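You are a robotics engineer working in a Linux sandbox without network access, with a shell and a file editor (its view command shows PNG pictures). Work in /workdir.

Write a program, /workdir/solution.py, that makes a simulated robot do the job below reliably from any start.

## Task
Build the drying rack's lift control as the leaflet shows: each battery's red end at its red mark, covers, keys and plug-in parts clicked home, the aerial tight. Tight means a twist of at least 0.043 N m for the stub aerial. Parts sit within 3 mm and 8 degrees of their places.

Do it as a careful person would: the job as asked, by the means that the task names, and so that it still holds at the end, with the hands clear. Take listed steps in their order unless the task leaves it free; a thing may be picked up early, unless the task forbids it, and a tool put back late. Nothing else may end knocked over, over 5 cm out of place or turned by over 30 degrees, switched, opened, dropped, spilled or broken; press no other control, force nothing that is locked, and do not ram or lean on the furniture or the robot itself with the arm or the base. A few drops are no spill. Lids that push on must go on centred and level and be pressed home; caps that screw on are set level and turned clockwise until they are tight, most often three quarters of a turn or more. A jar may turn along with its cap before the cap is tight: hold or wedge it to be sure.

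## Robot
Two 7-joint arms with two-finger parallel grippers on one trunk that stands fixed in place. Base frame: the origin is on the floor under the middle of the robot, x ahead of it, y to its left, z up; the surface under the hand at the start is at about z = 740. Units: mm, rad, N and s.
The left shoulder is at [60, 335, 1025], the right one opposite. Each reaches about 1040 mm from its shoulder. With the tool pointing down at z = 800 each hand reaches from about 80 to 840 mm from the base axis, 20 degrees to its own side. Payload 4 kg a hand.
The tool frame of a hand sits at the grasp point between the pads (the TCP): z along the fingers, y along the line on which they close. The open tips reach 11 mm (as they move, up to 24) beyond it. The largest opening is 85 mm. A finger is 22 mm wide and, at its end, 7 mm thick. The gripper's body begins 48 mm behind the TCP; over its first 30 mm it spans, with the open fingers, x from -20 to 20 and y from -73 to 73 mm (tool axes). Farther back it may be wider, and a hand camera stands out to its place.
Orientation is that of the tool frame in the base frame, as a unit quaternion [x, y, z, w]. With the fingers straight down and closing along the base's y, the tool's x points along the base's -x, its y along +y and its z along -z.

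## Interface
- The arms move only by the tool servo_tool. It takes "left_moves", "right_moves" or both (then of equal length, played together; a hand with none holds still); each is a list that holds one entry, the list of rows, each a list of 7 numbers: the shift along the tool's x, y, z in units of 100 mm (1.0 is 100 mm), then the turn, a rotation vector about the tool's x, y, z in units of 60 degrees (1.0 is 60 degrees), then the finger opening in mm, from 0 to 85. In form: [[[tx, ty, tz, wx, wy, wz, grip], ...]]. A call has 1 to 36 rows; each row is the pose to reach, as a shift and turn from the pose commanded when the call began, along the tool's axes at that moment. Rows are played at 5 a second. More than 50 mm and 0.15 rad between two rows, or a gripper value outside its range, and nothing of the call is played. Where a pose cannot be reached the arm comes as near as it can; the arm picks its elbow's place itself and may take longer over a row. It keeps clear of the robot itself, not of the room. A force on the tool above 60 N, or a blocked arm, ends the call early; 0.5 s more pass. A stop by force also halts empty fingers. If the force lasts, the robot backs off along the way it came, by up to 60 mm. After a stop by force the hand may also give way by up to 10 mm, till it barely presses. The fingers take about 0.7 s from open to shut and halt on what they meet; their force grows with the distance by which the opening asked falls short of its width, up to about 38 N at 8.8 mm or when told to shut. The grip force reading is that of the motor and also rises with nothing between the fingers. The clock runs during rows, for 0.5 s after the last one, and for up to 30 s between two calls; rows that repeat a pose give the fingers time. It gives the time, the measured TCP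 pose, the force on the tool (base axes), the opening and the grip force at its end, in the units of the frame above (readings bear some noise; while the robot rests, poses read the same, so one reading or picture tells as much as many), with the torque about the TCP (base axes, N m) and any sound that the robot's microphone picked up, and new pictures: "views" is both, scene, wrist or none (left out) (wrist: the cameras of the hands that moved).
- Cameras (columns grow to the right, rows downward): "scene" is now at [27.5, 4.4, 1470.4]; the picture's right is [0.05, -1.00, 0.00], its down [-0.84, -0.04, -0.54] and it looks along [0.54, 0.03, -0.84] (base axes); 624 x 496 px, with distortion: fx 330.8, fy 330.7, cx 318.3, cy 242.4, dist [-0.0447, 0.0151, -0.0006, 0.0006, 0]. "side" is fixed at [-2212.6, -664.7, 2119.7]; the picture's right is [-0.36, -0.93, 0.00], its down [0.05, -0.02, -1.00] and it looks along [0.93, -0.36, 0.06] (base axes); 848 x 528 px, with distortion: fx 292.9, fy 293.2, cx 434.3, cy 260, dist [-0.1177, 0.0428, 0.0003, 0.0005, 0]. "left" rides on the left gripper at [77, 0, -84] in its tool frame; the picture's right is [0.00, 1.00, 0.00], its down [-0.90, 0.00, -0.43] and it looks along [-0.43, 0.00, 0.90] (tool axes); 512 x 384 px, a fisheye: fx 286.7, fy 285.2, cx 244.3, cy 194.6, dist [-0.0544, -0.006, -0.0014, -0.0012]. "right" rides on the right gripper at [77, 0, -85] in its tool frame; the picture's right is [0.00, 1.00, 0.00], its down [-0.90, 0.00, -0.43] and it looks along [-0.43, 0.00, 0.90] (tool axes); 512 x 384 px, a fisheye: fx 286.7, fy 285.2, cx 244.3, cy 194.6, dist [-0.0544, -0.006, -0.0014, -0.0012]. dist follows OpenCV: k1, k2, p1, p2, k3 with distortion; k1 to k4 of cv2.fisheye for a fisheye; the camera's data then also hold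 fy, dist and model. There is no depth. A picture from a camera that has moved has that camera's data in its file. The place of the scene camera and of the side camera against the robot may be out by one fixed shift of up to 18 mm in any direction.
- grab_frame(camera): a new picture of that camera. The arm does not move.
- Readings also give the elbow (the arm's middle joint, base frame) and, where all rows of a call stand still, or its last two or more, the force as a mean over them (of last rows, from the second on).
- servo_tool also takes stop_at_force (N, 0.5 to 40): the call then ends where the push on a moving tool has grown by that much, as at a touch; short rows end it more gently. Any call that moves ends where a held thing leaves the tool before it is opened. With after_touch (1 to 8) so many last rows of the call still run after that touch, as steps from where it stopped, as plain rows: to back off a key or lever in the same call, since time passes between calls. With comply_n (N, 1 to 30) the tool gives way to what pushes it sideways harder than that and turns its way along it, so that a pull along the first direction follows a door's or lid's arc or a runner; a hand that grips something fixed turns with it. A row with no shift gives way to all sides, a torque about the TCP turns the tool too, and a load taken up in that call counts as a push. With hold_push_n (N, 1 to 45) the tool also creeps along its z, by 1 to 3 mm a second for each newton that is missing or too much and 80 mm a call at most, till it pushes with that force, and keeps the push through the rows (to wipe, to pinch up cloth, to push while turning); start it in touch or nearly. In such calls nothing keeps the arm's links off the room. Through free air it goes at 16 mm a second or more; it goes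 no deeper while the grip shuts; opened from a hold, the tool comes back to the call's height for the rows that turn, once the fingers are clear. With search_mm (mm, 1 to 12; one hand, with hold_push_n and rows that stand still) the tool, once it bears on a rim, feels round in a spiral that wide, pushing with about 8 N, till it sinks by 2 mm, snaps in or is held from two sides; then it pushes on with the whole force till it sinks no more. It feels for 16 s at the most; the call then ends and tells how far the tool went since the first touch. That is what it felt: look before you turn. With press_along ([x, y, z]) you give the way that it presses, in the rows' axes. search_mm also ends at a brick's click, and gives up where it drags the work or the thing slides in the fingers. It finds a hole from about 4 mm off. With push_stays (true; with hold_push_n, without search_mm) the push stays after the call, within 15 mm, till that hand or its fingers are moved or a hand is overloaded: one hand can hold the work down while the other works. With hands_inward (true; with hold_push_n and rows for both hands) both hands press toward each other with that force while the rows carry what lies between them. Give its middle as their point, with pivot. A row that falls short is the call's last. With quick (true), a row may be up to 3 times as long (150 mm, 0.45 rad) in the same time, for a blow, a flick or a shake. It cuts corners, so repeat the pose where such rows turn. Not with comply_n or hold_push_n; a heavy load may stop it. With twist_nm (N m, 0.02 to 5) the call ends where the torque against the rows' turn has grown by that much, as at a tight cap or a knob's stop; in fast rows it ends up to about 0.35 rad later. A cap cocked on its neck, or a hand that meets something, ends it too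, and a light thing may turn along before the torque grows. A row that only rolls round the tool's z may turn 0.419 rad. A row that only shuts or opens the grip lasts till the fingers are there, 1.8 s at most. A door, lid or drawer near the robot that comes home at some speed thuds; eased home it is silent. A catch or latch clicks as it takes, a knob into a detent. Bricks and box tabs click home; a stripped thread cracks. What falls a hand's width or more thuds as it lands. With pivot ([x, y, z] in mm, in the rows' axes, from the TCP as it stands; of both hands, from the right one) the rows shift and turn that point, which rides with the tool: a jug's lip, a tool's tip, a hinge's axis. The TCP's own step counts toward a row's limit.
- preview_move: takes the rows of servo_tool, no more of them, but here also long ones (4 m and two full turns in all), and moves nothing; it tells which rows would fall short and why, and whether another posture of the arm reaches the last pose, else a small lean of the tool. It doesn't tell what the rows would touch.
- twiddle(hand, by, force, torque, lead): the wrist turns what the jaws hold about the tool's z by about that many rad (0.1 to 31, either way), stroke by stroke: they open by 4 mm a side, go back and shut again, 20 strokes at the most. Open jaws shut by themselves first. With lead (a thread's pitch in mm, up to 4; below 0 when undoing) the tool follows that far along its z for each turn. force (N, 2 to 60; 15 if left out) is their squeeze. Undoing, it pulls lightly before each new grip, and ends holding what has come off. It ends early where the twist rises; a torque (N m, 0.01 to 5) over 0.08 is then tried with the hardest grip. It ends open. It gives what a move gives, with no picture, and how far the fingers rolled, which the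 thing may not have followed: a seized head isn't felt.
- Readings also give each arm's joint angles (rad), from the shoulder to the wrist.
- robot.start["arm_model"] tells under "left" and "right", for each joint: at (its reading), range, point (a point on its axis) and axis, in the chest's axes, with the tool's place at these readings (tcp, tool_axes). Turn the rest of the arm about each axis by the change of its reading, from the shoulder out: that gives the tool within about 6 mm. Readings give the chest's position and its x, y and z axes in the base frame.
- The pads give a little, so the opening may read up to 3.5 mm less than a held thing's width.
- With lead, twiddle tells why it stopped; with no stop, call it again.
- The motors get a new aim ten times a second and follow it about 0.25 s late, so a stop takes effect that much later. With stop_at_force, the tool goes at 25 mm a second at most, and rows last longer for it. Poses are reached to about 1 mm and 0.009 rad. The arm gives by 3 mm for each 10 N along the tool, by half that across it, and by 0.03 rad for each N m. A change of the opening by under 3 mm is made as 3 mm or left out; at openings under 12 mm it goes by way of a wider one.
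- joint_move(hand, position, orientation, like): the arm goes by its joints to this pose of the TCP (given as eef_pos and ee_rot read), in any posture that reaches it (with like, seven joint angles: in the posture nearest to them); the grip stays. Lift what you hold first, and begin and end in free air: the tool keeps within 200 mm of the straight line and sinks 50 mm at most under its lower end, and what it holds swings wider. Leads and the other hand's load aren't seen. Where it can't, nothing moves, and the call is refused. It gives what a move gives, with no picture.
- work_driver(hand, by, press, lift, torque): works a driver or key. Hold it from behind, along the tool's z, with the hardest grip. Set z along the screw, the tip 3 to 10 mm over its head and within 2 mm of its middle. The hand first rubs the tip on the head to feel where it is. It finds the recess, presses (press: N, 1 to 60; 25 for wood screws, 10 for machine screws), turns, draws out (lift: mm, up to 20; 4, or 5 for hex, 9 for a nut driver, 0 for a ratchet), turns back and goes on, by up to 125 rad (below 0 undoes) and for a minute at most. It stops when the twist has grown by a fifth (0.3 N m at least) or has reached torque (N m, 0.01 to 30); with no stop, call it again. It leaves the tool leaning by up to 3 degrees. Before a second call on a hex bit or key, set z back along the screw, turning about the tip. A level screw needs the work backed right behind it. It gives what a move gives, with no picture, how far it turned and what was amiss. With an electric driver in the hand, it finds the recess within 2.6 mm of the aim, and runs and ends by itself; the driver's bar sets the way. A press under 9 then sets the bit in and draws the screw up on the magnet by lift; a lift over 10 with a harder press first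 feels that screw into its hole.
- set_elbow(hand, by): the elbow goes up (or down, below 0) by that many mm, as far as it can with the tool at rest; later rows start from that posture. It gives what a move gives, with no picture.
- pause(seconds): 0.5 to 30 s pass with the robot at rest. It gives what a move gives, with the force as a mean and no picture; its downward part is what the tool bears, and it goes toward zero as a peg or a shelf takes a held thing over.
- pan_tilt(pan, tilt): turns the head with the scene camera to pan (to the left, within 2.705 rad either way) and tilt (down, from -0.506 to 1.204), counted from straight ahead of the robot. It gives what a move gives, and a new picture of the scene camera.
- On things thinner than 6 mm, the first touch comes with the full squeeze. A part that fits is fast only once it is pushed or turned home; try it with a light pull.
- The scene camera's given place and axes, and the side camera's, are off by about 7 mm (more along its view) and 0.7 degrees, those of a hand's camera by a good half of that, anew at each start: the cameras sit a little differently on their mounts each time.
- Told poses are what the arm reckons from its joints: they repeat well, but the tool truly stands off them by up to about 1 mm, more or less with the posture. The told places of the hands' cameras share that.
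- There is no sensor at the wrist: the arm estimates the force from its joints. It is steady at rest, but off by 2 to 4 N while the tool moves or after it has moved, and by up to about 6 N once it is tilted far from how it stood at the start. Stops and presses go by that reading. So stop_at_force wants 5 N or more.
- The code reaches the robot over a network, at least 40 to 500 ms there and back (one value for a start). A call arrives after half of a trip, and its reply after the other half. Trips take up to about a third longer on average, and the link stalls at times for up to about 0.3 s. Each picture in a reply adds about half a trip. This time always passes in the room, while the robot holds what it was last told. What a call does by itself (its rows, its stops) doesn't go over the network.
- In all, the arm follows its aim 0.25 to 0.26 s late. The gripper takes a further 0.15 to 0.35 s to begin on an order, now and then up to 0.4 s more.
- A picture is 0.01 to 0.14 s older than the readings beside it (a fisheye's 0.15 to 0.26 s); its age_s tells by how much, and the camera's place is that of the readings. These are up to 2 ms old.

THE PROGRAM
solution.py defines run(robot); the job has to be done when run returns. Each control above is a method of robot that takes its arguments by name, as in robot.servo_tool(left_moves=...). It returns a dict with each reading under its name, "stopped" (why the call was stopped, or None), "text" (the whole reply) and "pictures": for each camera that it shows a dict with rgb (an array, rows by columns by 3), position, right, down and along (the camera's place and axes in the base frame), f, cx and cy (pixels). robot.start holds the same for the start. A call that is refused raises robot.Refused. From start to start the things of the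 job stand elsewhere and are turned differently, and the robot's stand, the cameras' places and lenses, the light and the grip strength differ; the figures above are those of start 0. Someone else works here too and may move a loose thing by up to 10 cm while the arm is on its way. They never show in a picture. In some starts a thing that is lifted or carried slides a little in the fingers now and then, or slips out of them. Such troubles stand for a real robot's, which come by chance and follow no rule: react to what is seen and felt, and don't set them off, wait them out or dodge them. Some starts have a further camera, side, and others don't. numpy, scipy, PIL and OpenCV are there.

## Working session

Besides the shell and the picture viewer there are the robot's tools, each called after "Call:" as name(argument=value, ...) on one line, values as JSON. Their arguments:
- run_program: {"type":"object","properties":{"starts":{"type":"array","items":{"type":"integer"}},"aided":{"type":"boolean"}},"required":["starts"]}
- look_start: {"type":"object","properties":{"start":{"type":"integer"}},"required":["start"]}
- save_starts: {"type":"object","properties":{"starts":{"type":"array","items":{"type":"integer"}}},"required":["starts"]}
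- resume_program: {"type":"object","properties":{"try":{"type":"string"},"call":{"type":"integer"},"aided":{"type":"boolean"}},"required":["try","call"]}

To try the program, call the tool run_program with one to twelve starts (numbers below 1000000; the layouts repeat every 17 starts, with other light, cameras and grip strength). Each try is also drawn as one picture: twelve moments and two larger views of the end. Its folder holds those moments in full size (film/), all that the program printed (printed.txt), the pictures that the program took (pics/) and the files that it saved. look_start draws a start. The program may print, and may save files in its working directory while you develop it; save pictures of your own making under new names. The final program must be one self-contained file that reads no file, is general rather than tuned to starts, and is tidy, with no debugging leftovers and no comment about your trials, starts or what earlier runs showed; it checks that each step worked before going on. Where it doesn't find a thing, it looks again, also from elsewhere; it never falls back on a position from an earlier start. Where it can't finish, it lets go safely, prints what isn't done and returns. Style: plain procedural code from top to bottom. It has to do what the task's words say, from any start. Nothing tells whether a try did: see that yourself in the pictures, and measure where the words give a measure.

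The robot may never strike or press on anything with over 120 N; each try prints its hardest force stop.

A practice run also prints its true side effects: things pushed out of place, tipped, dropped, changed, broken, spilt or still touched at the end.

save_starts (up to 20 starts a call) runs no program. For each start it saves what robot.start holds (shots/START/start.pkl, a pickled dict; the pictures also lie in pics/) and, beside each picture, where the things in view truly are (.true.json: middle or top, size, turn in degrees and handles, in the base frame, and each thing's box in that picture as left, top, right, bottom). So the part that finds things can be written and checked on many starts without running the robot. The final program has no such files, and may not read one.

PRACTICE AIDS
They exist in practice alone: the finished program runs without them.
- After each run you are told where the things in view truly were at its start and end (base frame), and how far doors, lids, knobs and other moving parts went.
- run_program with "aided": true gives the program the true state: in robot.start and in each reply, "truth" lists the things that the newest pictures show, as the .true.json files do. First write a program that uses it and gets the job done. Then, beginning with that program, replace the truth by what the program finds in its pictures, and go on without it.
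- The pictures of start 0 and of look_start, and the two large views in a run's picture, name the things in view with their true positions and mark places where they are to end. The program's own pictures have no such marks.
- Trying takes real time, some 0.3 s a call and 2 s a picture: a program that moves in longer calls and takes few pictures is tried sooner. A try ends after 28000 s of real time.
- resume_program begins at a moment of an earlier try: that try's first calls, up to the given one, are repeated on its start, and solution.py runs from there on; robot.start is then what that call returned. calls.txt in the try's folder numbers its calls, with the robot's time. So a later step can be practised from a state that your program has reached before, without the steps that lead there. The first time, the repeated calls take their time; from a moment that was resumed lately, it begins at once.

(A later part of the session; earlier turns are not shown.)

```bash
cd /workdir; ls; ls src dev runs; wc -l src/*.py; cat build.sh; cat src/a_geom.py src/b_parts.py
```

```text
build.sh
dev
pics
runs
shots
solution.py
src
start0
dev:
cal1.py
cal2.py
cal3.py
cal4.py
cal5.py
fix0.pkl
lib0.py
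m2.py
m3.py
m4.py
m_board.py
m_shell.py
m_small.py
meas.py
meas2.py
mont.py
show.py
sol.py
t1.py
t2.py
t3.py
t4.py
und.py
vis.py

runs:
002_start3
003_start0
004_start0
005_start0
006_start0
007_start0
008_start0
009_start0
010_start0
011_start0

src:
a_geom.py
b_parts.py
c_vision.py
d_arm.py
e_plan.py
h_job.py
x0_common.py
x1_exp.py
z_debug.py
  150 src/a_geom.py
   83 src/b_parts.py
   99 src/c_vision.py
   88 src/d_arm.py
  212 src/e_plan.py
  132 src/h_job.py
   95 src/x0_common.py
   12 src/x1_exp.py
   75 src/z_debug.py
  946 total
#!/bin/bash
# usage: build.sh file...   (concatenates src files into solution.py)
cd /workdir; cat $(for f in "$@"; do ls src/$f*.py; done) > solution.py; python3 -c "import ast;ast.parse(open('solution.py').read())"
"""Builds the lift control of the drying rack as its leaflet shows.

Frames are 4 x 4 matrices, lengths mm, angles degrees.  Things are found with
the hand cameras and located by fitting the edges of small solid models.
"""
from itertools import product
from types import SimpleNamespace

import cv2
import numpy as np
from numpy.linalg import inv, norm
from scipy.spatial.transform import Rotation

HANDS = ("left", "right")
UP = np.array([0.0, 0.0, 1.0])
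DOWN = np.diag([-1.0, 1.0, -1.0])
S = SimpleNamespace()


class Trouble(Exception):
    """A step did not work."""


# ---------------------------------------------------------------- geometry

def unit(v):
    return v / np.maximum(norm(v, axis=-1, keepdims=True), 1e-9)


def wrap(angle, period=360):
    return (angle + period / 2) % period - period / 2


def turn(axis, angle):
    c, s = np.cos(np.radians(angle)), np.sin(np.radians(angle))
    return np.roll(np.array([[1, 0, 0], [0, c, -s], [0, s, c]]), "xyz".index(axis), (0, 1))


def frame(place=(0, 0, 0), axes=np.eye(3)):
    T = np.eye(4)
    T[:3, 3], T[:3, :3] = place, axes
    return T


def flat(x, y, z, yaw=0):
    return frame((x, y, z), turn("z", yaw))


def nudge(d):
    """The frame of a shift and a rotation vector."""
    return frame(d[:3], cv2.Rodrigues(np.radians(d[3:]))[0])


def rotvec(R):
    return Rotation.from_matrix(R).as_rotvec(degrees=True)


def apply(T, points):
    return points @ T[:3, :3].T + T[:3, 3]


def raised(T, dz):
    return frame(UP * dz) @ T


def heading(v):
    return np.degrees(np.arctan2(v[1], v[0]))


def between(a, b):
    return np.degrees(np.arccos(np.clip(unit(a) @ unit(b), -1, 1)))


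def swing(a, b):
    """The shortest turn that takes direction a to b, as a rotation vector."""
    return unit(np.cross(a, b)) * between(a, b)


def rect(x, y, a, b):
    return np.array([x, y]) + np.array([[-a, -b], [a, -b], [a, b], [-a, b]]) / 2


def disc(x, y, d):
    t = np.arange(20) * np.pi / 10
    return np.array([x, y]) + 0.503 * d * np.stack([np.cos(t), np.sin(t)], 1)


def solid(low, high, z0, z1, colour):
    """A convex piece between two outlines: corners, face normals and edges."""
    n = len(low)
    V = np.vstack([np.c_[low, np.full(n, z0)], np.c_[high, np.full(n, z1)]]).astype(float)
    i, j = np.arange(n), (np.arange(n) + 1) % n
    N = np.vstack([unit(np.cross(V[j] - V[i], V[i + n] - V[i])), -UP, UP])
    lines = [line for a, b in zip(i, j)
             for line in ((a, b, a, n, False), (a + n, b + n, a, n + 1, False), (b, b + n, a, b, n > 8))]
    return SimpleNamespace(V=V, N=N, lines=lines, colour=colour, solid=True)


def box(x, y, a, b, z0, z1, colour=None):
    return solid(rect(x, y, a, b), rect(x, y, a, b), z0, z1, colour)


def rod(x, y, d, z0, z1, colour=None, top=None):
    return solid(disc(x, y, d), disc(x, y, top or d), z0, z1, colour)


def mark(outline, z, colour=None, facing=1):
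    """A flat patch on a surface."""
    n = len(outline)
    return SimpleNamespace(V=np.c_[outline, np.full(n, z)], N=facing * UP[None], colour=colour, solid=False,
                           lines=[(a, (a + 1) % n, 0, 0, False) for a in range(n)])


def placed(pieces, T):
    return [SimpleNamespace(**{**vars(p), "V": apply(T, p.V), "N": p.N @ T[:3, :3].T}) for p in pieces]


def model(pieces, step=1.5):
    """Points along the edges of the pieces, with their direction and the normals on either side."""
    rows = []
    for p in pieces:
        for a, b, f, g, smooth in p.lines:
            d = p.V[b] - p.V[a]
            n = max(1, int(norm(d) / step + 0.137))
            t = (np.arange(n)[:, None] + 0.5) / n
            rows.append(np.c_[p.V[a] + t * d, np.tile(np.r_[unit(d), p.N[f], p.N[g], smooth], (n, 1))])
    M = np.vstack(rows)
    return SimpleNamespace(pieces=pieces, P=M[:, :3], along=M[:, 3:6], N1=M[:, 6:9], N2=M[:, 9:12],
                           smooth=M[:, 12] > 0)


def hidden(pieces, eye, points):
    """Which points lie behind one of the pieces, seen from the eye."""
    out = np.zeros(len(points), bool)
    for p in pieces:
        if p.solid:
            room = (p.N @ p.V.T).max(1) - 0.08 - p.N @ eye
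            rate = (points - eye) @ p.N.T
            t = room / np.where(np.abs(rate) < 1e-9, 1e-9, rate)
            out |= np.where(rate < 0, t, 0).max(1) < np.minimum(np.where(rate >= 0, t, 1).min(1), 0.9975)
    return out


def visible(m, eye):
    """The indices of the model's edge points that the eye sees."""
    ray = unit(eye - m.P)
    a, b = (m.N1 * ray).sum(1), (m.N2 * ray).sum(1)
    i = np.flatnonzero(np.where(m.smooth, (a > 0) != (b > 0), np.maximum(a, b) > 0.02))
    return i[~hidden(m.pieces, eye, m.P[i])]


# ---------------------------------------------------------------- the parts
# Each part's z points up as it is built in, from its lower face.  A battery's
# z runs from its middle to its red end.

BAY_X, SLOT_Y = -65.5, 12.5
KEY_X, KEY_Y = {"green": -36, "red": -12, "blue": 12, "yellow": 36}, -11.5
BOARD_X = 35.5


def shell_pieces():
    floor = box(0, 0, 200, 58, 0, 4, "grey")
    floor.lines = []
    pieces = [floor, box(-30.2, 0, 2.8, 52, 4, 10, "grey")]
    for k in (-1, 1):
        y = k * SLOT_Y
        pieces += [box(0, k * 27.5, 200, 3, 0, 10, "grey"), box(k * 98.5, 0, 3, 52, 0, 10, "grey")]
        for j in (-1, 1):
            pieces += [box(BAY_X + j * 27.1, y, 1.8, 7.7, 4, 17, "grey"),
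                       box(BAY_X + j * 14.1, y, 5.7, 20, 4, 8, "grey"),
                       mark(rect(BAY_X + j * 5.05, y, 10.1, 13.1), 4.3, "red" if j == k else "white")]
            pieces += [box(BAY_X + j * 17.1, y + i * 9.1, 5.7, 2.8, 4, 15.3, "grey") for i in (-1, 1)]
    for x, y in ((-56.2, 16.6), (-56.2, -16.6), (56.2, -16.6)):
        pieces += [rod(BOARD_X + x, y, 9, 4, 10, "grey"), rod(BOARD_X + x, y, 4.1, 10, 16.1, "grey")]
    return pieces + [rod(BOARD_X + 56.2, 16.6, 9, 4, 10, "grey"), rod(BOARD_X, 0, 9, 4, 10, "grey")]


def board_pieces():
    pieces = [box(0, 0, 122, 49, 0, 3, "board")]
    for x in KEY_X.values():
        pieces += [box(x, KEY_Y, 9.8, 9.8, 3, 7.8, "black"), box(x, KEY_Y, 4.5, 4.5, 7.8, 16.1, "white")]
    pieces += [mark(disc(x, y, 5.3), 3) for x, y in ((-56.2, 16.6), (-56.2, -16.6), (56.2, -16.6))]
    pieces += [rod(x, 12.5, 2.8, 3, 7) for x in (-17, 1, 21)]
    return pieces + [rod(-40, 12.5, 9.8, 3, 15.8, "brass"), rod(-40, 12.5, 6, 15.8, 24.5, "brass"),
                     rod(47, 12.5, 11, 3, 11), rod(47, 12.5, 5.6, 11, 24.7)]


def plate_pieces():
    pieces = [box(0, 0, 129.8, 58, 0, 17.5, "white"),
              mark(disc(-40, 12.5, 12.2), 17.5, "black"), mark(disc(47, 12.5, 8.8), 17.5, "black")]
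    for colour, x in KEY_X.items():
        pieces += [mark(rect(x, KEY_Y, 18, 18), 17.5, "black"), mark(rect(x, -24.5, 15.5, 4.2), 17.5, colour)]
    return pieces


def part(pieces, seats=(), lows=(), entry=0.0, centre=None):
    """seats: its frames in the shell; lows: finger tip heights over its lower side;
    entry: the height over the seat at which it meets its pins."""
    corners, body = np.vstack([p.V for p in pieces]), pieces[0].V
    size = np.ptp(body, axis=0)
    return SimpleNamespace(pieces=pieces, model=model(pieces, 2.5 if size.max() > 60 else 1.2), seats=seats,
                           lows=lows, entry=entry, round=len(body) > 8, size=size, body=body,
                           centre=body.mean(0) if centre is None else np.array(centre),
                           low=corners.min(0), high=corners.max(0))


def seats(x, y, z, ways):
    return [flat(x, y, z, yaw) for yaw in np.arange(ways) * 360 / ways]


PARTS = {
    "shell": part(shell_pieces()),
    "battery": part([rod(0, 0, 13.8, -24.7, 8.7, "black"), rod(0, 0, 13.8, 8.7, 24.7, "red")],
                    [flat(BAY_X, SLOT_Y * k, 15, 90 - 90 * k) @ frame(axes=turn("x", spin) @ turn("y", 90))
                     for k in (1, -1) for spin in (0, -12, 12)], (4,), 7, centre=(0, 0, 0)),
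    "board": part(board_pieces(), seats(BOARD_X, 0, 10, 1), (0.8,), 6),
    "radio": part([box(0, 0, 29.6, 13.8, 0, 9.4, "purple"), mark(rect(0, 0, 15.9, 9.9), 9.4, "white")],
                  seats(BOARD_X - 8, 12.5, 13, 2), (2.5,), 6),
    "buzzer": part([rod(0, 0, 13.9, 0, 7.7, "black"), rod(0, 0, 13.9, 7.7, 9.9, "black", 11.6), mark(disc(0, 0, 2.4), 9.9)],
                   seats(BOARD_X + 21, 12.5, 13, 12), (2.5,), 6),
    "cover": part([box(0, 0, 69, 58, 0, 17.5, "white")], seats(BAY_X, 0, 10, 2), (6,), 7),
    "plate": part(plate_pieces(), seats(BOARD_X - 0.2, 0, 10, 1), (6,), 10),
    "aerial": part([rod(0, 0, 18.2, 0, 16.5, "grey"), rod(0, 0, 18.2, 16.5, 22.3, "grey", 9.8),
                    rod(0, 0, 9.8, 22.3, 47.4, "grey", 8.4)], seats(BOARD_X - 40, 12.5, 28, 12), (3,), 8, centre=(0, 0, 10.5)),
    "wheel": part([rod(0, 0, 19.8, 0, 14.4, "black")], seats(BOARD_X + 47, 12.5, 28, 12), (4,), 7),
    **{colour: part([box(0, 0, 15.8, 15.8, 0, 20.8, colour), mark(rect(0, 0, 5.1, 5.1), 0, "black", -1)],
                    seats(BOARD_X + x, KEY_Y, 18, 4), (2.5, 11.5), 9) for colour, x in KEY_X.items()},
}


def thing(kind, T):
    return SimpleNamespace(kind=kind, T=T, pieces=PARTS[kind].pieces, model=PARTS[kind].model)
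```

```bash
cd /workdir; cat src/c_vision.py src/d_arm.py
```

```text
# ---------------------------------------------------------------- pictures

def tip(opening):
    """How far the finger tips reach beyond the grasp point."""
    return np.sqrt(57.15 ** 2 - (opening / 2 - 5) ** 2) - 32.7


def finger_pieces(opening):
    z = tip(opening)
    return [piece for s in (-1, 1) for piece in (box(0, s * (opening / 2 + 3.4), 23.5, 8.5, z - 40, z + 1),
                                                 box(0, s * (opening / 2 + 11), 22, 12, z - 60, z - 5))]


def make_view(hand, picture, tool, opening):
    axes = Rotation.from_matrix(np.array([picture[k] for k in ("right", "down", "along")]).T).as_matrix()
    return SimpleNamespace(hand=hand, picture=picture, told=frame(picture["position"], axes), tool=tool, opening=opening,
                           image=cv2.GaussianBlur(picture["rgb"].astype(np.float32), (0, 0), 0.6),
                           screens=placed(finger_pieces(opening), tool))


def camera(view):
    return view.told @ S.mount[view.hand]


def project(view, T, points):
    """Pixels of points that are given in the frame T."""
    c, p = apply(inv(camera(view)) @ T, points), view.picture
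    r = np.hypot(c[..., 0], c[..., 1])
    angle = np.arctan2(r, c[..., 2])
    scale = angle * np.polyval([*p["dist"][::-1], 1], angle ** 2) / np.maximum(r, 1e-9)
    return np.stack([p["cx"] + p["f"] * c[..., 0] * scale, p["cy"] + p["fy"] * c[..., 1] * scale], -1)


def sample(image, uv, mode=cv2.INTER_CUBIC):
    return cv2.remap(image, uv.astype(np.float32), None, mode, borderMode=cv2.BORDER_REPLICATE)


def in_picture(view, uv):
    h, w = view.image.shape[:2]
    centred = np.abs(uv - [w / 2, h / 2])
    return (centred[..., 0] < w / 2 - 6) & (centred[..., 1] < h / 2 - 6) & (norm(centred, axis=-1) < 270)


def outline(view, m, T):
    """The model's edge points that the view shows: their indices, pixels and normals."""
    eye = camera(view)[:3, 3]
    i = visible(m, apply(inv(T), eye))
    i = i[~hidden(view.screens, eye, apply(T, m.P[i]))]
    i = i[in_picture(view, project(view, T, m.P[i]))]
    uv = project(view, T, m.P[i])
    return i, uv, unit(project(view, T, m.P[i] + 0.2 * m.along[i]) - uv)[:, ::-1] * [1, -1]


def find_edges(view, m, T, reach):
    """For each edge point the image edge within reach pixels, with the normal and a weight."""
    i, uv, n = outline(view, m, T)
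    if len(i) == 0:
        return i, uv, n, np.zeros(0)
    s = np.arange(-reach - 1, reach + 1.01, 0.5)
    line = uv[:, None] + s[:, None] * n[:, None]
    profile = sum(sample(view.image, line + k * (n[:, None, ::-1] * [1, -1])) for k in (-1.2, 0, 1.2)) / 3
    slope = norm(profile[:, 2:] - profile[:, :-2], axis=2)
    before, at, after, s = slope[:, :-2], slope[:, 1:-1], slope[:, 2:], s[2:-2]
    peak = (at >= after) & (at > before)
    k = np.arange(len(i)), np.argmax(peak * np.sqrt(at) * np.exp(-(s / reach) ** 2), 1)
    a, b, c = before[k], at[k], after[k]
    offset = s[k[1]] + 0.25 * np.clip((a - c) / np.minimum(a - 2 * b + c, -1e-6), -2, 2)
    return i, uv + offset[:, None] * n, n, peak[k] * b ** 2 / (b ** 2 + 100)


def adjust(scene, spread, reaches):
    """Fits unknowns x, known to about their spread; scene(x) lists (view, model, frame).

    Returns x and the share of edge points that found their edge.
    """
    x, prior = np.zeros(len(spread)), np.diag(1 / np.array(spread, float) ** 2)
    for reach in reaches:
        found = [find_edges(view, m, T, reach) for view, m, T in scene(x)]
        weight = np.concatenate([f[3] for f in found])
        misses = [np.concatenate([((project(view, T, m.P[i]) - uv) * n).sum(1)
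                                  for (view, m, T), (i, uv, n, _) in zip(scene(x + dx), found)])
                  for dx in np.vstack([0 * x, 1e-3 * np.eye(len(x))])]
        J, step = (np.array(misses[1:]) - misses[0]).T / 1e-3, 0 * x
        for _ in range(8):
            miss = misses[0] + J @ step
            JW = J.T * weight / (1 + (miss / max(0.6, reach / 5)) ** 2)
            step = -np.linalg.solve(JW @ J + prior, JW @ misses[0] + prior @ x)
        x = x + step
    return x, (weight * (np.abs(miss) < 1)).sum() / max(len(miss), 1)


def fit(views, m, T, spread, reaches=(8, 6, 4, 3, 2), axes=np.eye(3)):
    """The frame near T at which the model matches; spread is for shifts and turns along the axes."""
    centre = frame(apply(T, m.P.mean(0)), axes)
    local = inv(centre) @ T
    x, share = adjust(lambda x: [(view, m, centre @ nudge(x) @ local) for view in views], spread, reaches)
    return centre @ nudge(x) @ local, share


# ---------------------------------------------------------------- the arms

UPPER_ARM, FOREARM, WRIST = 421.0, 314.0, 309.5
HOVER = 45.0


def take(reply):
    """Keeps the readings of a reply."""
    S.reply = reply
    S.tool = {h: frame(reply[h + "_eef_pos"], Rotation.from_quat(reply[h + "_ee_rot"]).as_matrix()) for h in HANDS}
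    return reply


def opening(hand):
    return S.reply[hand + "_grip_width"]


def posture(hand, T):
    """The arm's elbow for a tool pose, its spare reach, its wrist's bend and roll."""
    side = 1 if hand == "left" else -1
    shoulder = np.array(S.reply["chest position"]) + np.array([60, 335 * side, 0]) @ S.reply["chest axes"]
    wrist = T[:3, 3] - WRIST * T[:3, 2]
    span, line = norm(wrist - shoulder), unit(wrist - shoulder)
    along = min((UPPER_ARM ** 2 - FOREARM ** 2 + span ** 2) / (2 * span), UPPER_ARM)
    out = np.array(S.reply[hand + "_elbow"]) - shoulder
    elbow = shoulder + along * line + np.sqrt(UPPER_ARM ** 2 - along ** 2) * unit(out - line * (out @ line))
    back = (elbow - wrist) @ T[:3, :3]
    return SimpleNamespace(elbow=elbow, wrist=wrist, spare=UPPER_ARM + FOREARM - span, span=span,
                           bend=between(back, -UP), roll=heading(back) % 360)


def tool_axes(yaw, lean=(0, 0, 0)):
    return cv2.Rodrigues(np.radians(lean, dtype=float))[0] @ turn("z", yaw) @ DOWN


def yaw_and_lean(T):
    lean = swing(-UP, T[:3, 2])
    return heading(-(cv2.Rodrigues(np.radians(-lean))[0] @ T[:3, 0])), lean


def glide(hand, start, end, step=40.0):
    """Poses from start to end; the wrist rolls the way that keeps it within its range."""
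    (yaw0, lean0), (yaw1, lean1) = yaw_and_lean(start), yaw_and_lean(end)
    change = wrap(yaw1 - yaw0)
    change += 360 * round((posture(hand, end).roll - posture(hand, start).roll - change) / 360)
    shift = end[:3, 3] - start[:3, 3]
    n = int(max(norm(shift) / step, (abs(change) + norm(lean1 - lean0)) / 7.5)) + 1
    return [frame(start[:3, 3] + t * shift, tool_axes(yaw0 + t * change, lean0 + t * (lean1 - lean0)))
            for t in np.arange(1, n + 1) / n]


def play(hand, poses, grip=None, **options):
    """Moves the tool through the poses.  Returns the last reply."""
    S.grip[hand] = S.grip[hand] if grip is None else float(np.clip(grip, 0, 85))
    for k in range(0, len(poses), 36):
        steps = [inv(S.aim[hand]) @ T for T in poses[k:k + 36]]
        rows = [[*map(float, np.r_[T[:3, 3] / 100, rotvec(T[:3, :3]) / 60]), S.grip[hand]] for T in steps]
        reply = take(S.robot.servo_tool(**{hand + "_moves": [rows]}, views="none", **options))
        aim = S.aim[hand] @ steps[-1]
        off = inv(aim) @ S.tool[hand]
        lost = reply["stopped"] or (not options and (norm(off[:3, 3]) > 2.5 or norm(rotvec(off[:3, :3])) > 1.5))
        S.aim[hand] = S.tool[hand] if lost else aim
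        if lost:
            break
    return reply


def move(hand, *poses, grip=None, step=40.0, rest=0, **options):
    """Moves straight from pose to pose, then rests for so many rows."""
    rows = [S.aim[hand]]
    for T in poses:
        rows += glide(hand, rows[-1], T, step)
    return play(hand, rows[1:] + rows[-1:] * rest, grip, **options)


def snap(hand):
    picture = S.robot.grab_frame(camera=hand)["pictures"][hand]
    return make_view(hand, picture, S.tool[hand], opening(hand))


def begin(robot):
    S.robot = robot
    take(robot.start)
    S.aim = dict(S.tool)
    S.grip = {h: 85.0 for h in HANDS}
    S.mount = {h: np.eye(4) for h in HANDS}
```

```bash
cd /workdir; cat src/e_plan.py src/h_job.py
```

```text
# ---------------------------------------------------------------- room for the hand

def hand_balls(width):
    """Balls (x, y, z, radius) that fill the hand; those of its body carry a margin."""
    h, z = width / 2, tip(width)
    rods = [((0, 0, -92), (0, 0, -WRIST), 50), ((80, 0, -98), (40, 0, -115), 25), ((-42, -8, -100), (-42, 8, -100), 27)]
    for s in (-1, 1):
        rods += [((x, s * (h + 3.4), z - 3.4), (x, s * (h + 3.4), z - 22), 3.4) for x in (-7.6, -2.5, 2.5, 7.6)]
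        rods += [((x, s * (h + 9.5), z - 10), (x, s * (h + 9.5), z - 34), 4) for x in (-5, 0, 5)]
        rods += [((x, s * (h + 15), z - 48), (x, s * 56, -78), 15) for x in (-7, 7)]
        rods += [((50, s * 26, -156), (20, s * 26, -156), 30)]
    return np.array([[*p, r] for a, b, r in rods for p in np.linspace(a, b, int(norm(np.subtract(a, b)) / (1.2 * r)) + 2)])


def part_balls(kind):
    p = PARTS[kind]
    spans = [np.linspace(a + 3, b - 3, int((b - a) / 11) + 2) for a, b in zip(p.low, p.high)]
    return np.array([[*point, 3] for point in product(*spans)])


def block(T, corners):
    """The box round corners that are given in the frame T."""
    low, high = np.min(corners, 0), np.max(corners, 0)
    return inv(T @ frame((low + high) / 2)), (high - low) / 2


def obstacles(but=None):
    blocks = S.fixtures + [block(t.T, p.V) for t in S.things if t is not but for p in t.pieces if p.solid]
    return [np.array(column) for column in zip(*blocks)]


def gap(balls, T, blocks):
    """The least distance between the blocks and balls that are given in the frame T."""
    frames, halves = blocks
    local = frames @ T
    near = norm(np.maximum(np.abs(local[:, :3, 3]) - halves, 0), axis=1)
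    local, halves = local[near < max(near.min() + 1, 230)], halves[near < max(near.min() + 1, 230)]
    q = np.abs(local[:, :3, :3] @ balls[:, :3].T + local[:, :3, 3:]) - halves[:, :, None]
    return (np.sqrt((np.maximum(q, 0) ** 2).sum(1)) + np.minimum(q.max(1), 0) - balls[:, 3]).min()


def height(balls, T):
    return (apply(T, balls[:, :3])[:, 2] - balls[:, 3]).min() - S.table


def ease(hand, T):
    """How far the arm stays within its limits and off the wall; 6 is comfortable, below 0 won't do."""
    arm = posture(hand, T)
    wall = S.wall - apply(inv(S.desk), np.array([arm.elbow, arm.wrist]))[:, 1].max()
    return min((arm.spare - 6) / 3, (arm.span - 300) / 8, (110 - arm.bend) / 2, (155 - abs(arm.roll - 180)) / 4,
               (wall - 100) / 8)


def worry(room):
    return np.inf if room < -0.5 else max(6 - room, 0) ** 2 / 3


# ---------------------------------------------------------------- planning

def upright(item):
    return abs(item.T[2, 2]) < 0.5 if item.kind == "battery" else item.T[2, 2] > 0.9


def grasps(item, leans):
    """Ways to take the thing: tool frame, width and cost."""
    p, axes = PARTS[item.kind], item.T[:3, :3]
    k = np.argmax(np.abs(axes[2]))
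    up = axes[:, k] * np.sign(axes[2, k])
    if not p.round:
        sides = [(s * axes[:, j], p.size[j]) for j in range(3) for s in (-1, 1) if j != k and p.size[j] < 72]
    elif k == 2:
        sides = [(axes @ turn("z", a)[:, 0], p.size[0]) for a in range(0, 360, 30)]
    else:
        up = unit(UP - axes[:, 2] * axes[2, 2])
        sides = [(s * np.cross(up, axes[:, 2]), p.size[0]) for s in (-1, 1)]
    centre = apply(item.T, p.centre)
    under = centre + up * ((apply(item.T, p.body) - centre) @ up).min()
    shifts = (0, -15, 15) if p.size.max() > 60 else (0,)
    for (y, width), lean, low, shift in product(sides, leans, p.lows, shifts):
        z = -nudge(np.r_[0, 0, 0, y * lean])[:3, :3] @ up
        across = z - up * (z @ up)
        knuckle = under + up * (low + 3.4 + 7.6 * norm(across)) - 3.4 * across + shift * np.cross(y, up)
        G = frame(knuckle - z * (tip(width) - 3.4), np.c_[np.cross(y, z), y, z])
        yield G, width, abs(lean) / 6 + abs(shift) / 4 + low / 8 + width / 10


def plans(item, targets, leans, hands=HANDS):
    """Ways to bring the thing to one of the targets (frame, cost), best first."""
    blocks, found = obstacles(item), []
    for G, width, cost in grasps(item, leans):
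        held = inv(G) @ item.T
        ends = [(T, T @ inv(held), extra) for T, extra in targets if (T @ inv(held))[2, 2] < -0.5]
        shut, loose = hand_balls(width), hand_balls(width + 4)
        ends = [end for end in ends if height(shut, end[1]) > 0.3]
        picks = [(hand, worry(min(ease(hand, G), ease(hand, raised(G, HOVER))))) for hand in hands]
        if not ends or height(shut, G) < 0.3 or min(c for _, c in picks) == np.inf:
            continue
        tight, spare = min((worry(gap(hand_balls(width + s), G, blocks)) + (12 - s) / 2, s) for s in (6, 12))
        for (hand, strain), (T, P, extra) in product(picks, ends):
            total = cost + extra + tight + strain + (hand != S.hand)
            total += sum(max(A[1, 3] * (-1 if hand == "left" else 1), 0) / 60 for A in (G, P))
            if total < np.inf:
                total += worry(min(ease(hand, P), ease(hand, raised(P, HOVER))))
            if total < np.inf:
                total += worry(gap(loose, P, blocks))
            if total < np.inf:
                found.append(SimpleNamespace(cost=total, hand=hand, grasp=G, width=width, wide=width + spare, target=T, leans=leans))
    return sorted(found, key=lambda plan: plan.cost)


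def rests(item, axes):
    """Free places on the table, with the thing's axes as given but for a turn about the vertical."""
    balls, blocks, p = part_balls(item.kind), obstacles(item), PARTS[item.kind]
    z = S.table - min((piece.V @ axes[2]).min() for piece in p.pieces)
    spots = [apply(S.desk, np.array([x, y, 0])) for x in range(-400, 401, 20) for y in range(40, 260, 20)]
    spots = [s for s in spots if on_table(s, 30 + p.size.max() / 2)]
    shell = S.shell.T[:3, 3]
    cost = [norm(s - shell) / 150 + norm(s - item.T[:3, 3]) / 300 + max(norm(s[:2]) - 520, 0) / 30
            + worry(gap(np.array([[0, 0, 0, p.size.min() / 2]]), frame(s + UP * 8), blocks) / 7 - 1.5) for s in spots]
    chosen = []
    for k in np.argsort(cost):
        if len(chosen) < 5 and cost[k] < np.inf and all(norm(spots[k] - spots[j]) > 50 for j in chosen):
            chosen.append(k)
    frames = [(frame((*spots[k][:2], z), turn("z", yaw) @ axes), cost[k]) for k in chosen for yaw in range(0, 360, 30)]
    return [(T, c) for T, c in frames if gap(balls, T, blocks) > 8]


def next_move(item, depth=2):
    """The next transfer on the thing's way to its seat: straight there, or to a rest on the table."""
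    if upright(item):
        ways = plans(item, [(S.shell.T @ seat, between(seat[:3, 0], -UP) / 4 if item.kind == "battery" else 0)
                            for seat in free_seats(item.kind)], (0, -10, 10, -20, 20))
        if ways or not depth:
            return ways and SimpleNamespace(**vars(ways[0]), final=True)
    level = levelled(item)
    lies = [level] if depth > 1 or upright(item) else []
    if not upright(item) and depth:
        lies.insert(0, np.eye(3) if level[2, 2] > -0.5 else turn("x", 90))
    for axes in lies:
        leans = (0, -18, 18, -35, 35, -48, 48) if axes is level else (-35, 35, -45, 45)
        tried = []
        for way in plans(item, rests(item, axes), leans):
            if len(tried) < 10 and not any(T is way.target for T in tried):
                tried.append(way.target)
                then, item.T = item.T, way.target
                onward = next_move(item, depth - 1)
                item.T = then
                if onward:
                    return SimpleNamespace(**vars(way), final=False)
    return None


def levelled(item):
    """The thing's axes as it would lie on a bare table."""
    axes = item.T[:3, :3]
    if PARTS[item.kind].round and abs(axes[2, 2]) < 0.7:
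        return turn("z", heading(axes[:, 2])) @ turn("y", 99 if item.kind == "aerial" else 90)
    k = np.argmax(np.abs(axes[2]))
    return nudge(np.r_[0, 0, 0, swing(axes[:, k] * np.sign(axes[2, k]), UP)])[:3, :3] @ axes


def free_seats(kind):
    return [seat for seat in PARTS[kind].seats if all(norm(seat[:3, 3] - taken) > 1 for taken in S.taken)]


def on_table(point, margin):
    x, y, _ = apply(inv(S.desk), point)
    return y > margin and S.ends[0] + margin < x < S.ends[1] - margin


def travel(hand, goal, grip=None, load=None):
    """Takes the hand, and its load, over everything to the goal and lets it settle."""
    start, blocks = S.aim[hand], obstacles(load)
    balls = hand_balls(max(opening(hand), grip or 0))
    if load:
        cargo = part_balls(load.kind)
        balls = np.vstack([balls, np.c_[apply(S.held, cargo[:, :3]), cargo[:, 3]]])
    best = None
    for out, lift in product((0, 60, 140), (0, 25, 55, 100)):
        z = max(start[2, 3], goal[2, 3]) + lift
        ends = [raised(T, z - T[2, 3]) for T in (start, goal)]
        path = glide(hand, *ends, step=25)
        path = [frame(-S.desk[:3, 1] * out * np.sin(np.pi * (k + 1) / len(path))) @ T for k, T in enumerate(path)]
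        room = min(min(gap(balls, T, blocks) - 4, height(balls, T) - 4, ease(hand, T) + 4) for T in ends[:1] + path)
        if best is None or room > best[0] + 1:
            best = room, glide(hand, start, ends[0]) + path + glide(hand, ends[1], goal)
        if room > 4:
            break
    if best[0] < -4:
        raise Trouble("no free way for the %s hand" % hand)
    play(hand, best[1] + [goal] * 2, grip)
    if norm(S.tool[hand][:3, 3] - goal[:3, 3]) > 3:
        move(hand, goal, rest=2)
    if norm(S.tool[hand][:3, 3] - goal[:3, 3]) > 6:
        raise Trouble("the %s hand did not get there" % hand)


def park(hand):
    side = 1 if hand == "left" else -1
    homes = [frame((x, y * side, S.table + 230), tool_axes(yaw))
             for x, y, yaw in product((300, 340), (260, 340), range(0, 360, 45))]
    travel(hand, min(homes, key=lambda T: worry(ease(hand, T)) + (T[0, 3] - side * T[1, 3]) / 40
                     + between(T[:3, 0], S.aim[hand][:3, 0]) / 90))


def use(hand):
    """Makes this the working hand; the other one gets out of the way."""
    if S.hand != hand:
        park("left" if hand == "right" else "right")
    S.hand = hand


# ---------------------------------------------------------------- handling

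def heard(reply, sound):
    return any(sound in line for line in reply["text"].split("\n") if line.startswith("heard"))


def lower(hand, goal, force, step=2.0):
    """Lowers the tool toward the goal until it meets that force.  Returns the reply."""
    reply = move(hand, goal, step=step, stop_at_force=force)
    if reply["stopped"]:
        S.aim[hand] = raised(goal, S.tool[hand][2, 3] - goal[2, 3])
    return reply


def let_go(hand, width, lift):
    move(hand, S.aim[hand], grip=width + 4.5, rest=3)
    S.held = None
    move(hand, raised(S.aim[hand], lift), step=12)


def pick(item, way):
    """Looks at the thing from above its grasp, takes it and lifts it."""
    hand = way.hand
    use(hand)
    travel(hand, raised(way.grasp, HOVER), grip=way.wide)
    before = item.T
    if not relocate(snap(hand), item):
        raise Trouble("the %s is not where it was" % item.kind)
    if norm(item.T[:3, 3] - before[:3, 3]) > 6:
        raise Trouble("the %s has moved" % item.kind)
    goal = min((G for G, _, _ in grasps(item, way.leans)),
               key=lambda G: norm(G - item.T @ inv(before) @ way.grasp) + norm(rotvec(G[:3, :3].T @ way.grasp[:3, :3])))
    move(hand, raised(goal, 22), step=15)
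    if lower(hand, goal, 12, step=4)["stopped"] and S.tool[hand][2, 3] > goal[2, 3] + 2:
        move(hand, raised(goal, HOVER), step=15)
        raise Trouble("the fingers met something at the %s" % item.kind)
    move(hand, S.aim[hand], grip=0, rest=5)
    if abs(opening(hand) - way.width) > 2.5:
        let_go(hand, way.wide - 4.5, HOVER)
        raise Trouble("the fingers missed the %s" % item.kind)
    held = inv(S.tool[hand]) @ item.T
    held = nudge(np.r_[0, 0, 0, swing(apply(held, np.zeros(3)) * 0 + held[:3, :3] @ item.T[:3, :3].T @ goal[:3, 1], np.array([0, 1.0, 0]))]) @ held
    held[1, 3] -= apply(held, PARTS[item.kind].centre)[1]
    S.held = held
    move(hand, raised(S.aim[hand], 30), step=10)


def lay_down(item, way):
    hand, goal = way.hand, way.target @ inv(S.held)
    travel(hand, raised(goal, 30), load=item)
    check_hold(snap(hand), item, way)
    goal = way.target @ inv(S.held)
    move(hand, raised(goal, 8), step=10)
    lower(hand, raised(goal, -4), 6, step=1.5)
    item.T = raised(S.tool[hand] @ S.held, 0)
    log("laid", d6(inv(way.target) @ item.T))
    item.T = frame((*item.T[:2, 3], way.target[2, 3]), way.target[:3, :3])
    let_go(hand, way.width + 6, HOVER + 10)


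def check_hold(view, item, way):
    if abs(opening(view.hand) - way.width) > 2.5:
        raise Trouble("the %s slipped out" % item.kind)
    T, share = fit([view], item.model, view.tool @ S.held, [1, .3, .4, .5, 1, .5], (6, 4, 3, 2), view.tool[:3, :3])
    held = inv(view.tool) @ T
    log("hold", item.kind, d6(held @ inv(S.held)), apply(held, PARTS[item.kind].centre) - apply(S.held, PARTS[item.kind].centre), share)
    S.held = held
    view.screens = view.screens + placed(item.pieces, T)


def engage(item, way, seat):
    """Sets the held part on its seat; where it meets a rim it tries the likeliest spot next."""
    hand, entry = way.hand, PARTS[item.kind].entry
    goal = S.shell.T @ seat @ inv(S.held)
    grid = np.stack(np.meshgrid(*[np.arange(-3, 3.1, 0.25)] * 2), -1)
    belief = np.exp(-norm(grid, axis=2) / 0.6)
    for _ in range(16):
        aim = frame((*grid[np.unravel_index(cv2.GaussianBlur(belief, (0, 0), 2).argmax(), belief.shape)], 0)) @ goal
        move(hand, raised(aim, entry + 3), step=6)
        lower(hand, raised(aim, -8), 8, step=1.5)
        miss = S.tool[hand][:3, 3] - goal[:3, 3]
        log("engage", item.kind, aim[:2, 3] - goal[:2, 3], miss, heard(S.reply, "snap"))
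        if miss[2] < entry - 2 or heard(S.reply, "snap"):
            return goal
        belief *= 1 - 0.85 * np.exp(-(norm(grid - miss[:2], axis=2) / 0.7) ** 4)
        move(hand, raised(S.aim[hand], 3))
    raise Trouble("the %s does not go in" % item.kind)


def press(hand, goal, forces, until_click):
    for force in forces:
        if until_click and heard(S.reply, "snap"):
            break
        lower(hand, raised(S.aim[hand], -10 - force), force, step=2)
        log("press", force, S.tool[hand][:3, 3] - goal[:3, 3], heard(S.reply, "snap"))
    return heard(S.reply, "snap")


def insert(item, way):
    hand, kind = way.hand, item.kind
    seat = inv(S.shell.T) @ way.target
    travel(hand, raised(way.target @ inv(S.held), PARTS[kind].entry + 22), load=item)
    view = snap(hand)
    check_hold(view, item, way)
    if not relocate(view, S.shell):
        raise Trouble("the shell is not where it was")
    cv2.imwrite("over_%s_%d.jpg" % (kind, S.robot.n), overlay(view, [(S.shell.model, S.shell.T)], way.target[:3, 3], 170, 800, 600))
    goal = engage(item, way, seat)
    if kind == "aerial":
        raise SystemExit
    if kind in ("battery", "board"):
        press(hand, goal, (25,), False)
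    elif not press(hand, goal, (18, 30, 40), True):
        say("NO CLICK", kind)
    let_go(hand, way.width, 40)
    S.things.remove(item)
    S.taken.append(seat[:3, 3])
    S.shell.pieces = S.shell.pieces + placed(item.pieces, seat)
    S.shell.model = model(S.shell.pieces, 2.5)


def build_in(kind):
    item = next(t for t in S.things if t.kind == kind)
    for _ in range(4):
        t0 = time.time(); way = next_move(item)
        say(kind, way and (way.hand, way.final, round(way.cost, 1), d6(way.grasp)[:3], *yaw_and_lean(way.grasp), d6(way.target)), round(time.time() - t0, 1))
        pick(item, way)
        if way.final:
            return insert(item, way)
        lay_down(item, way)
```

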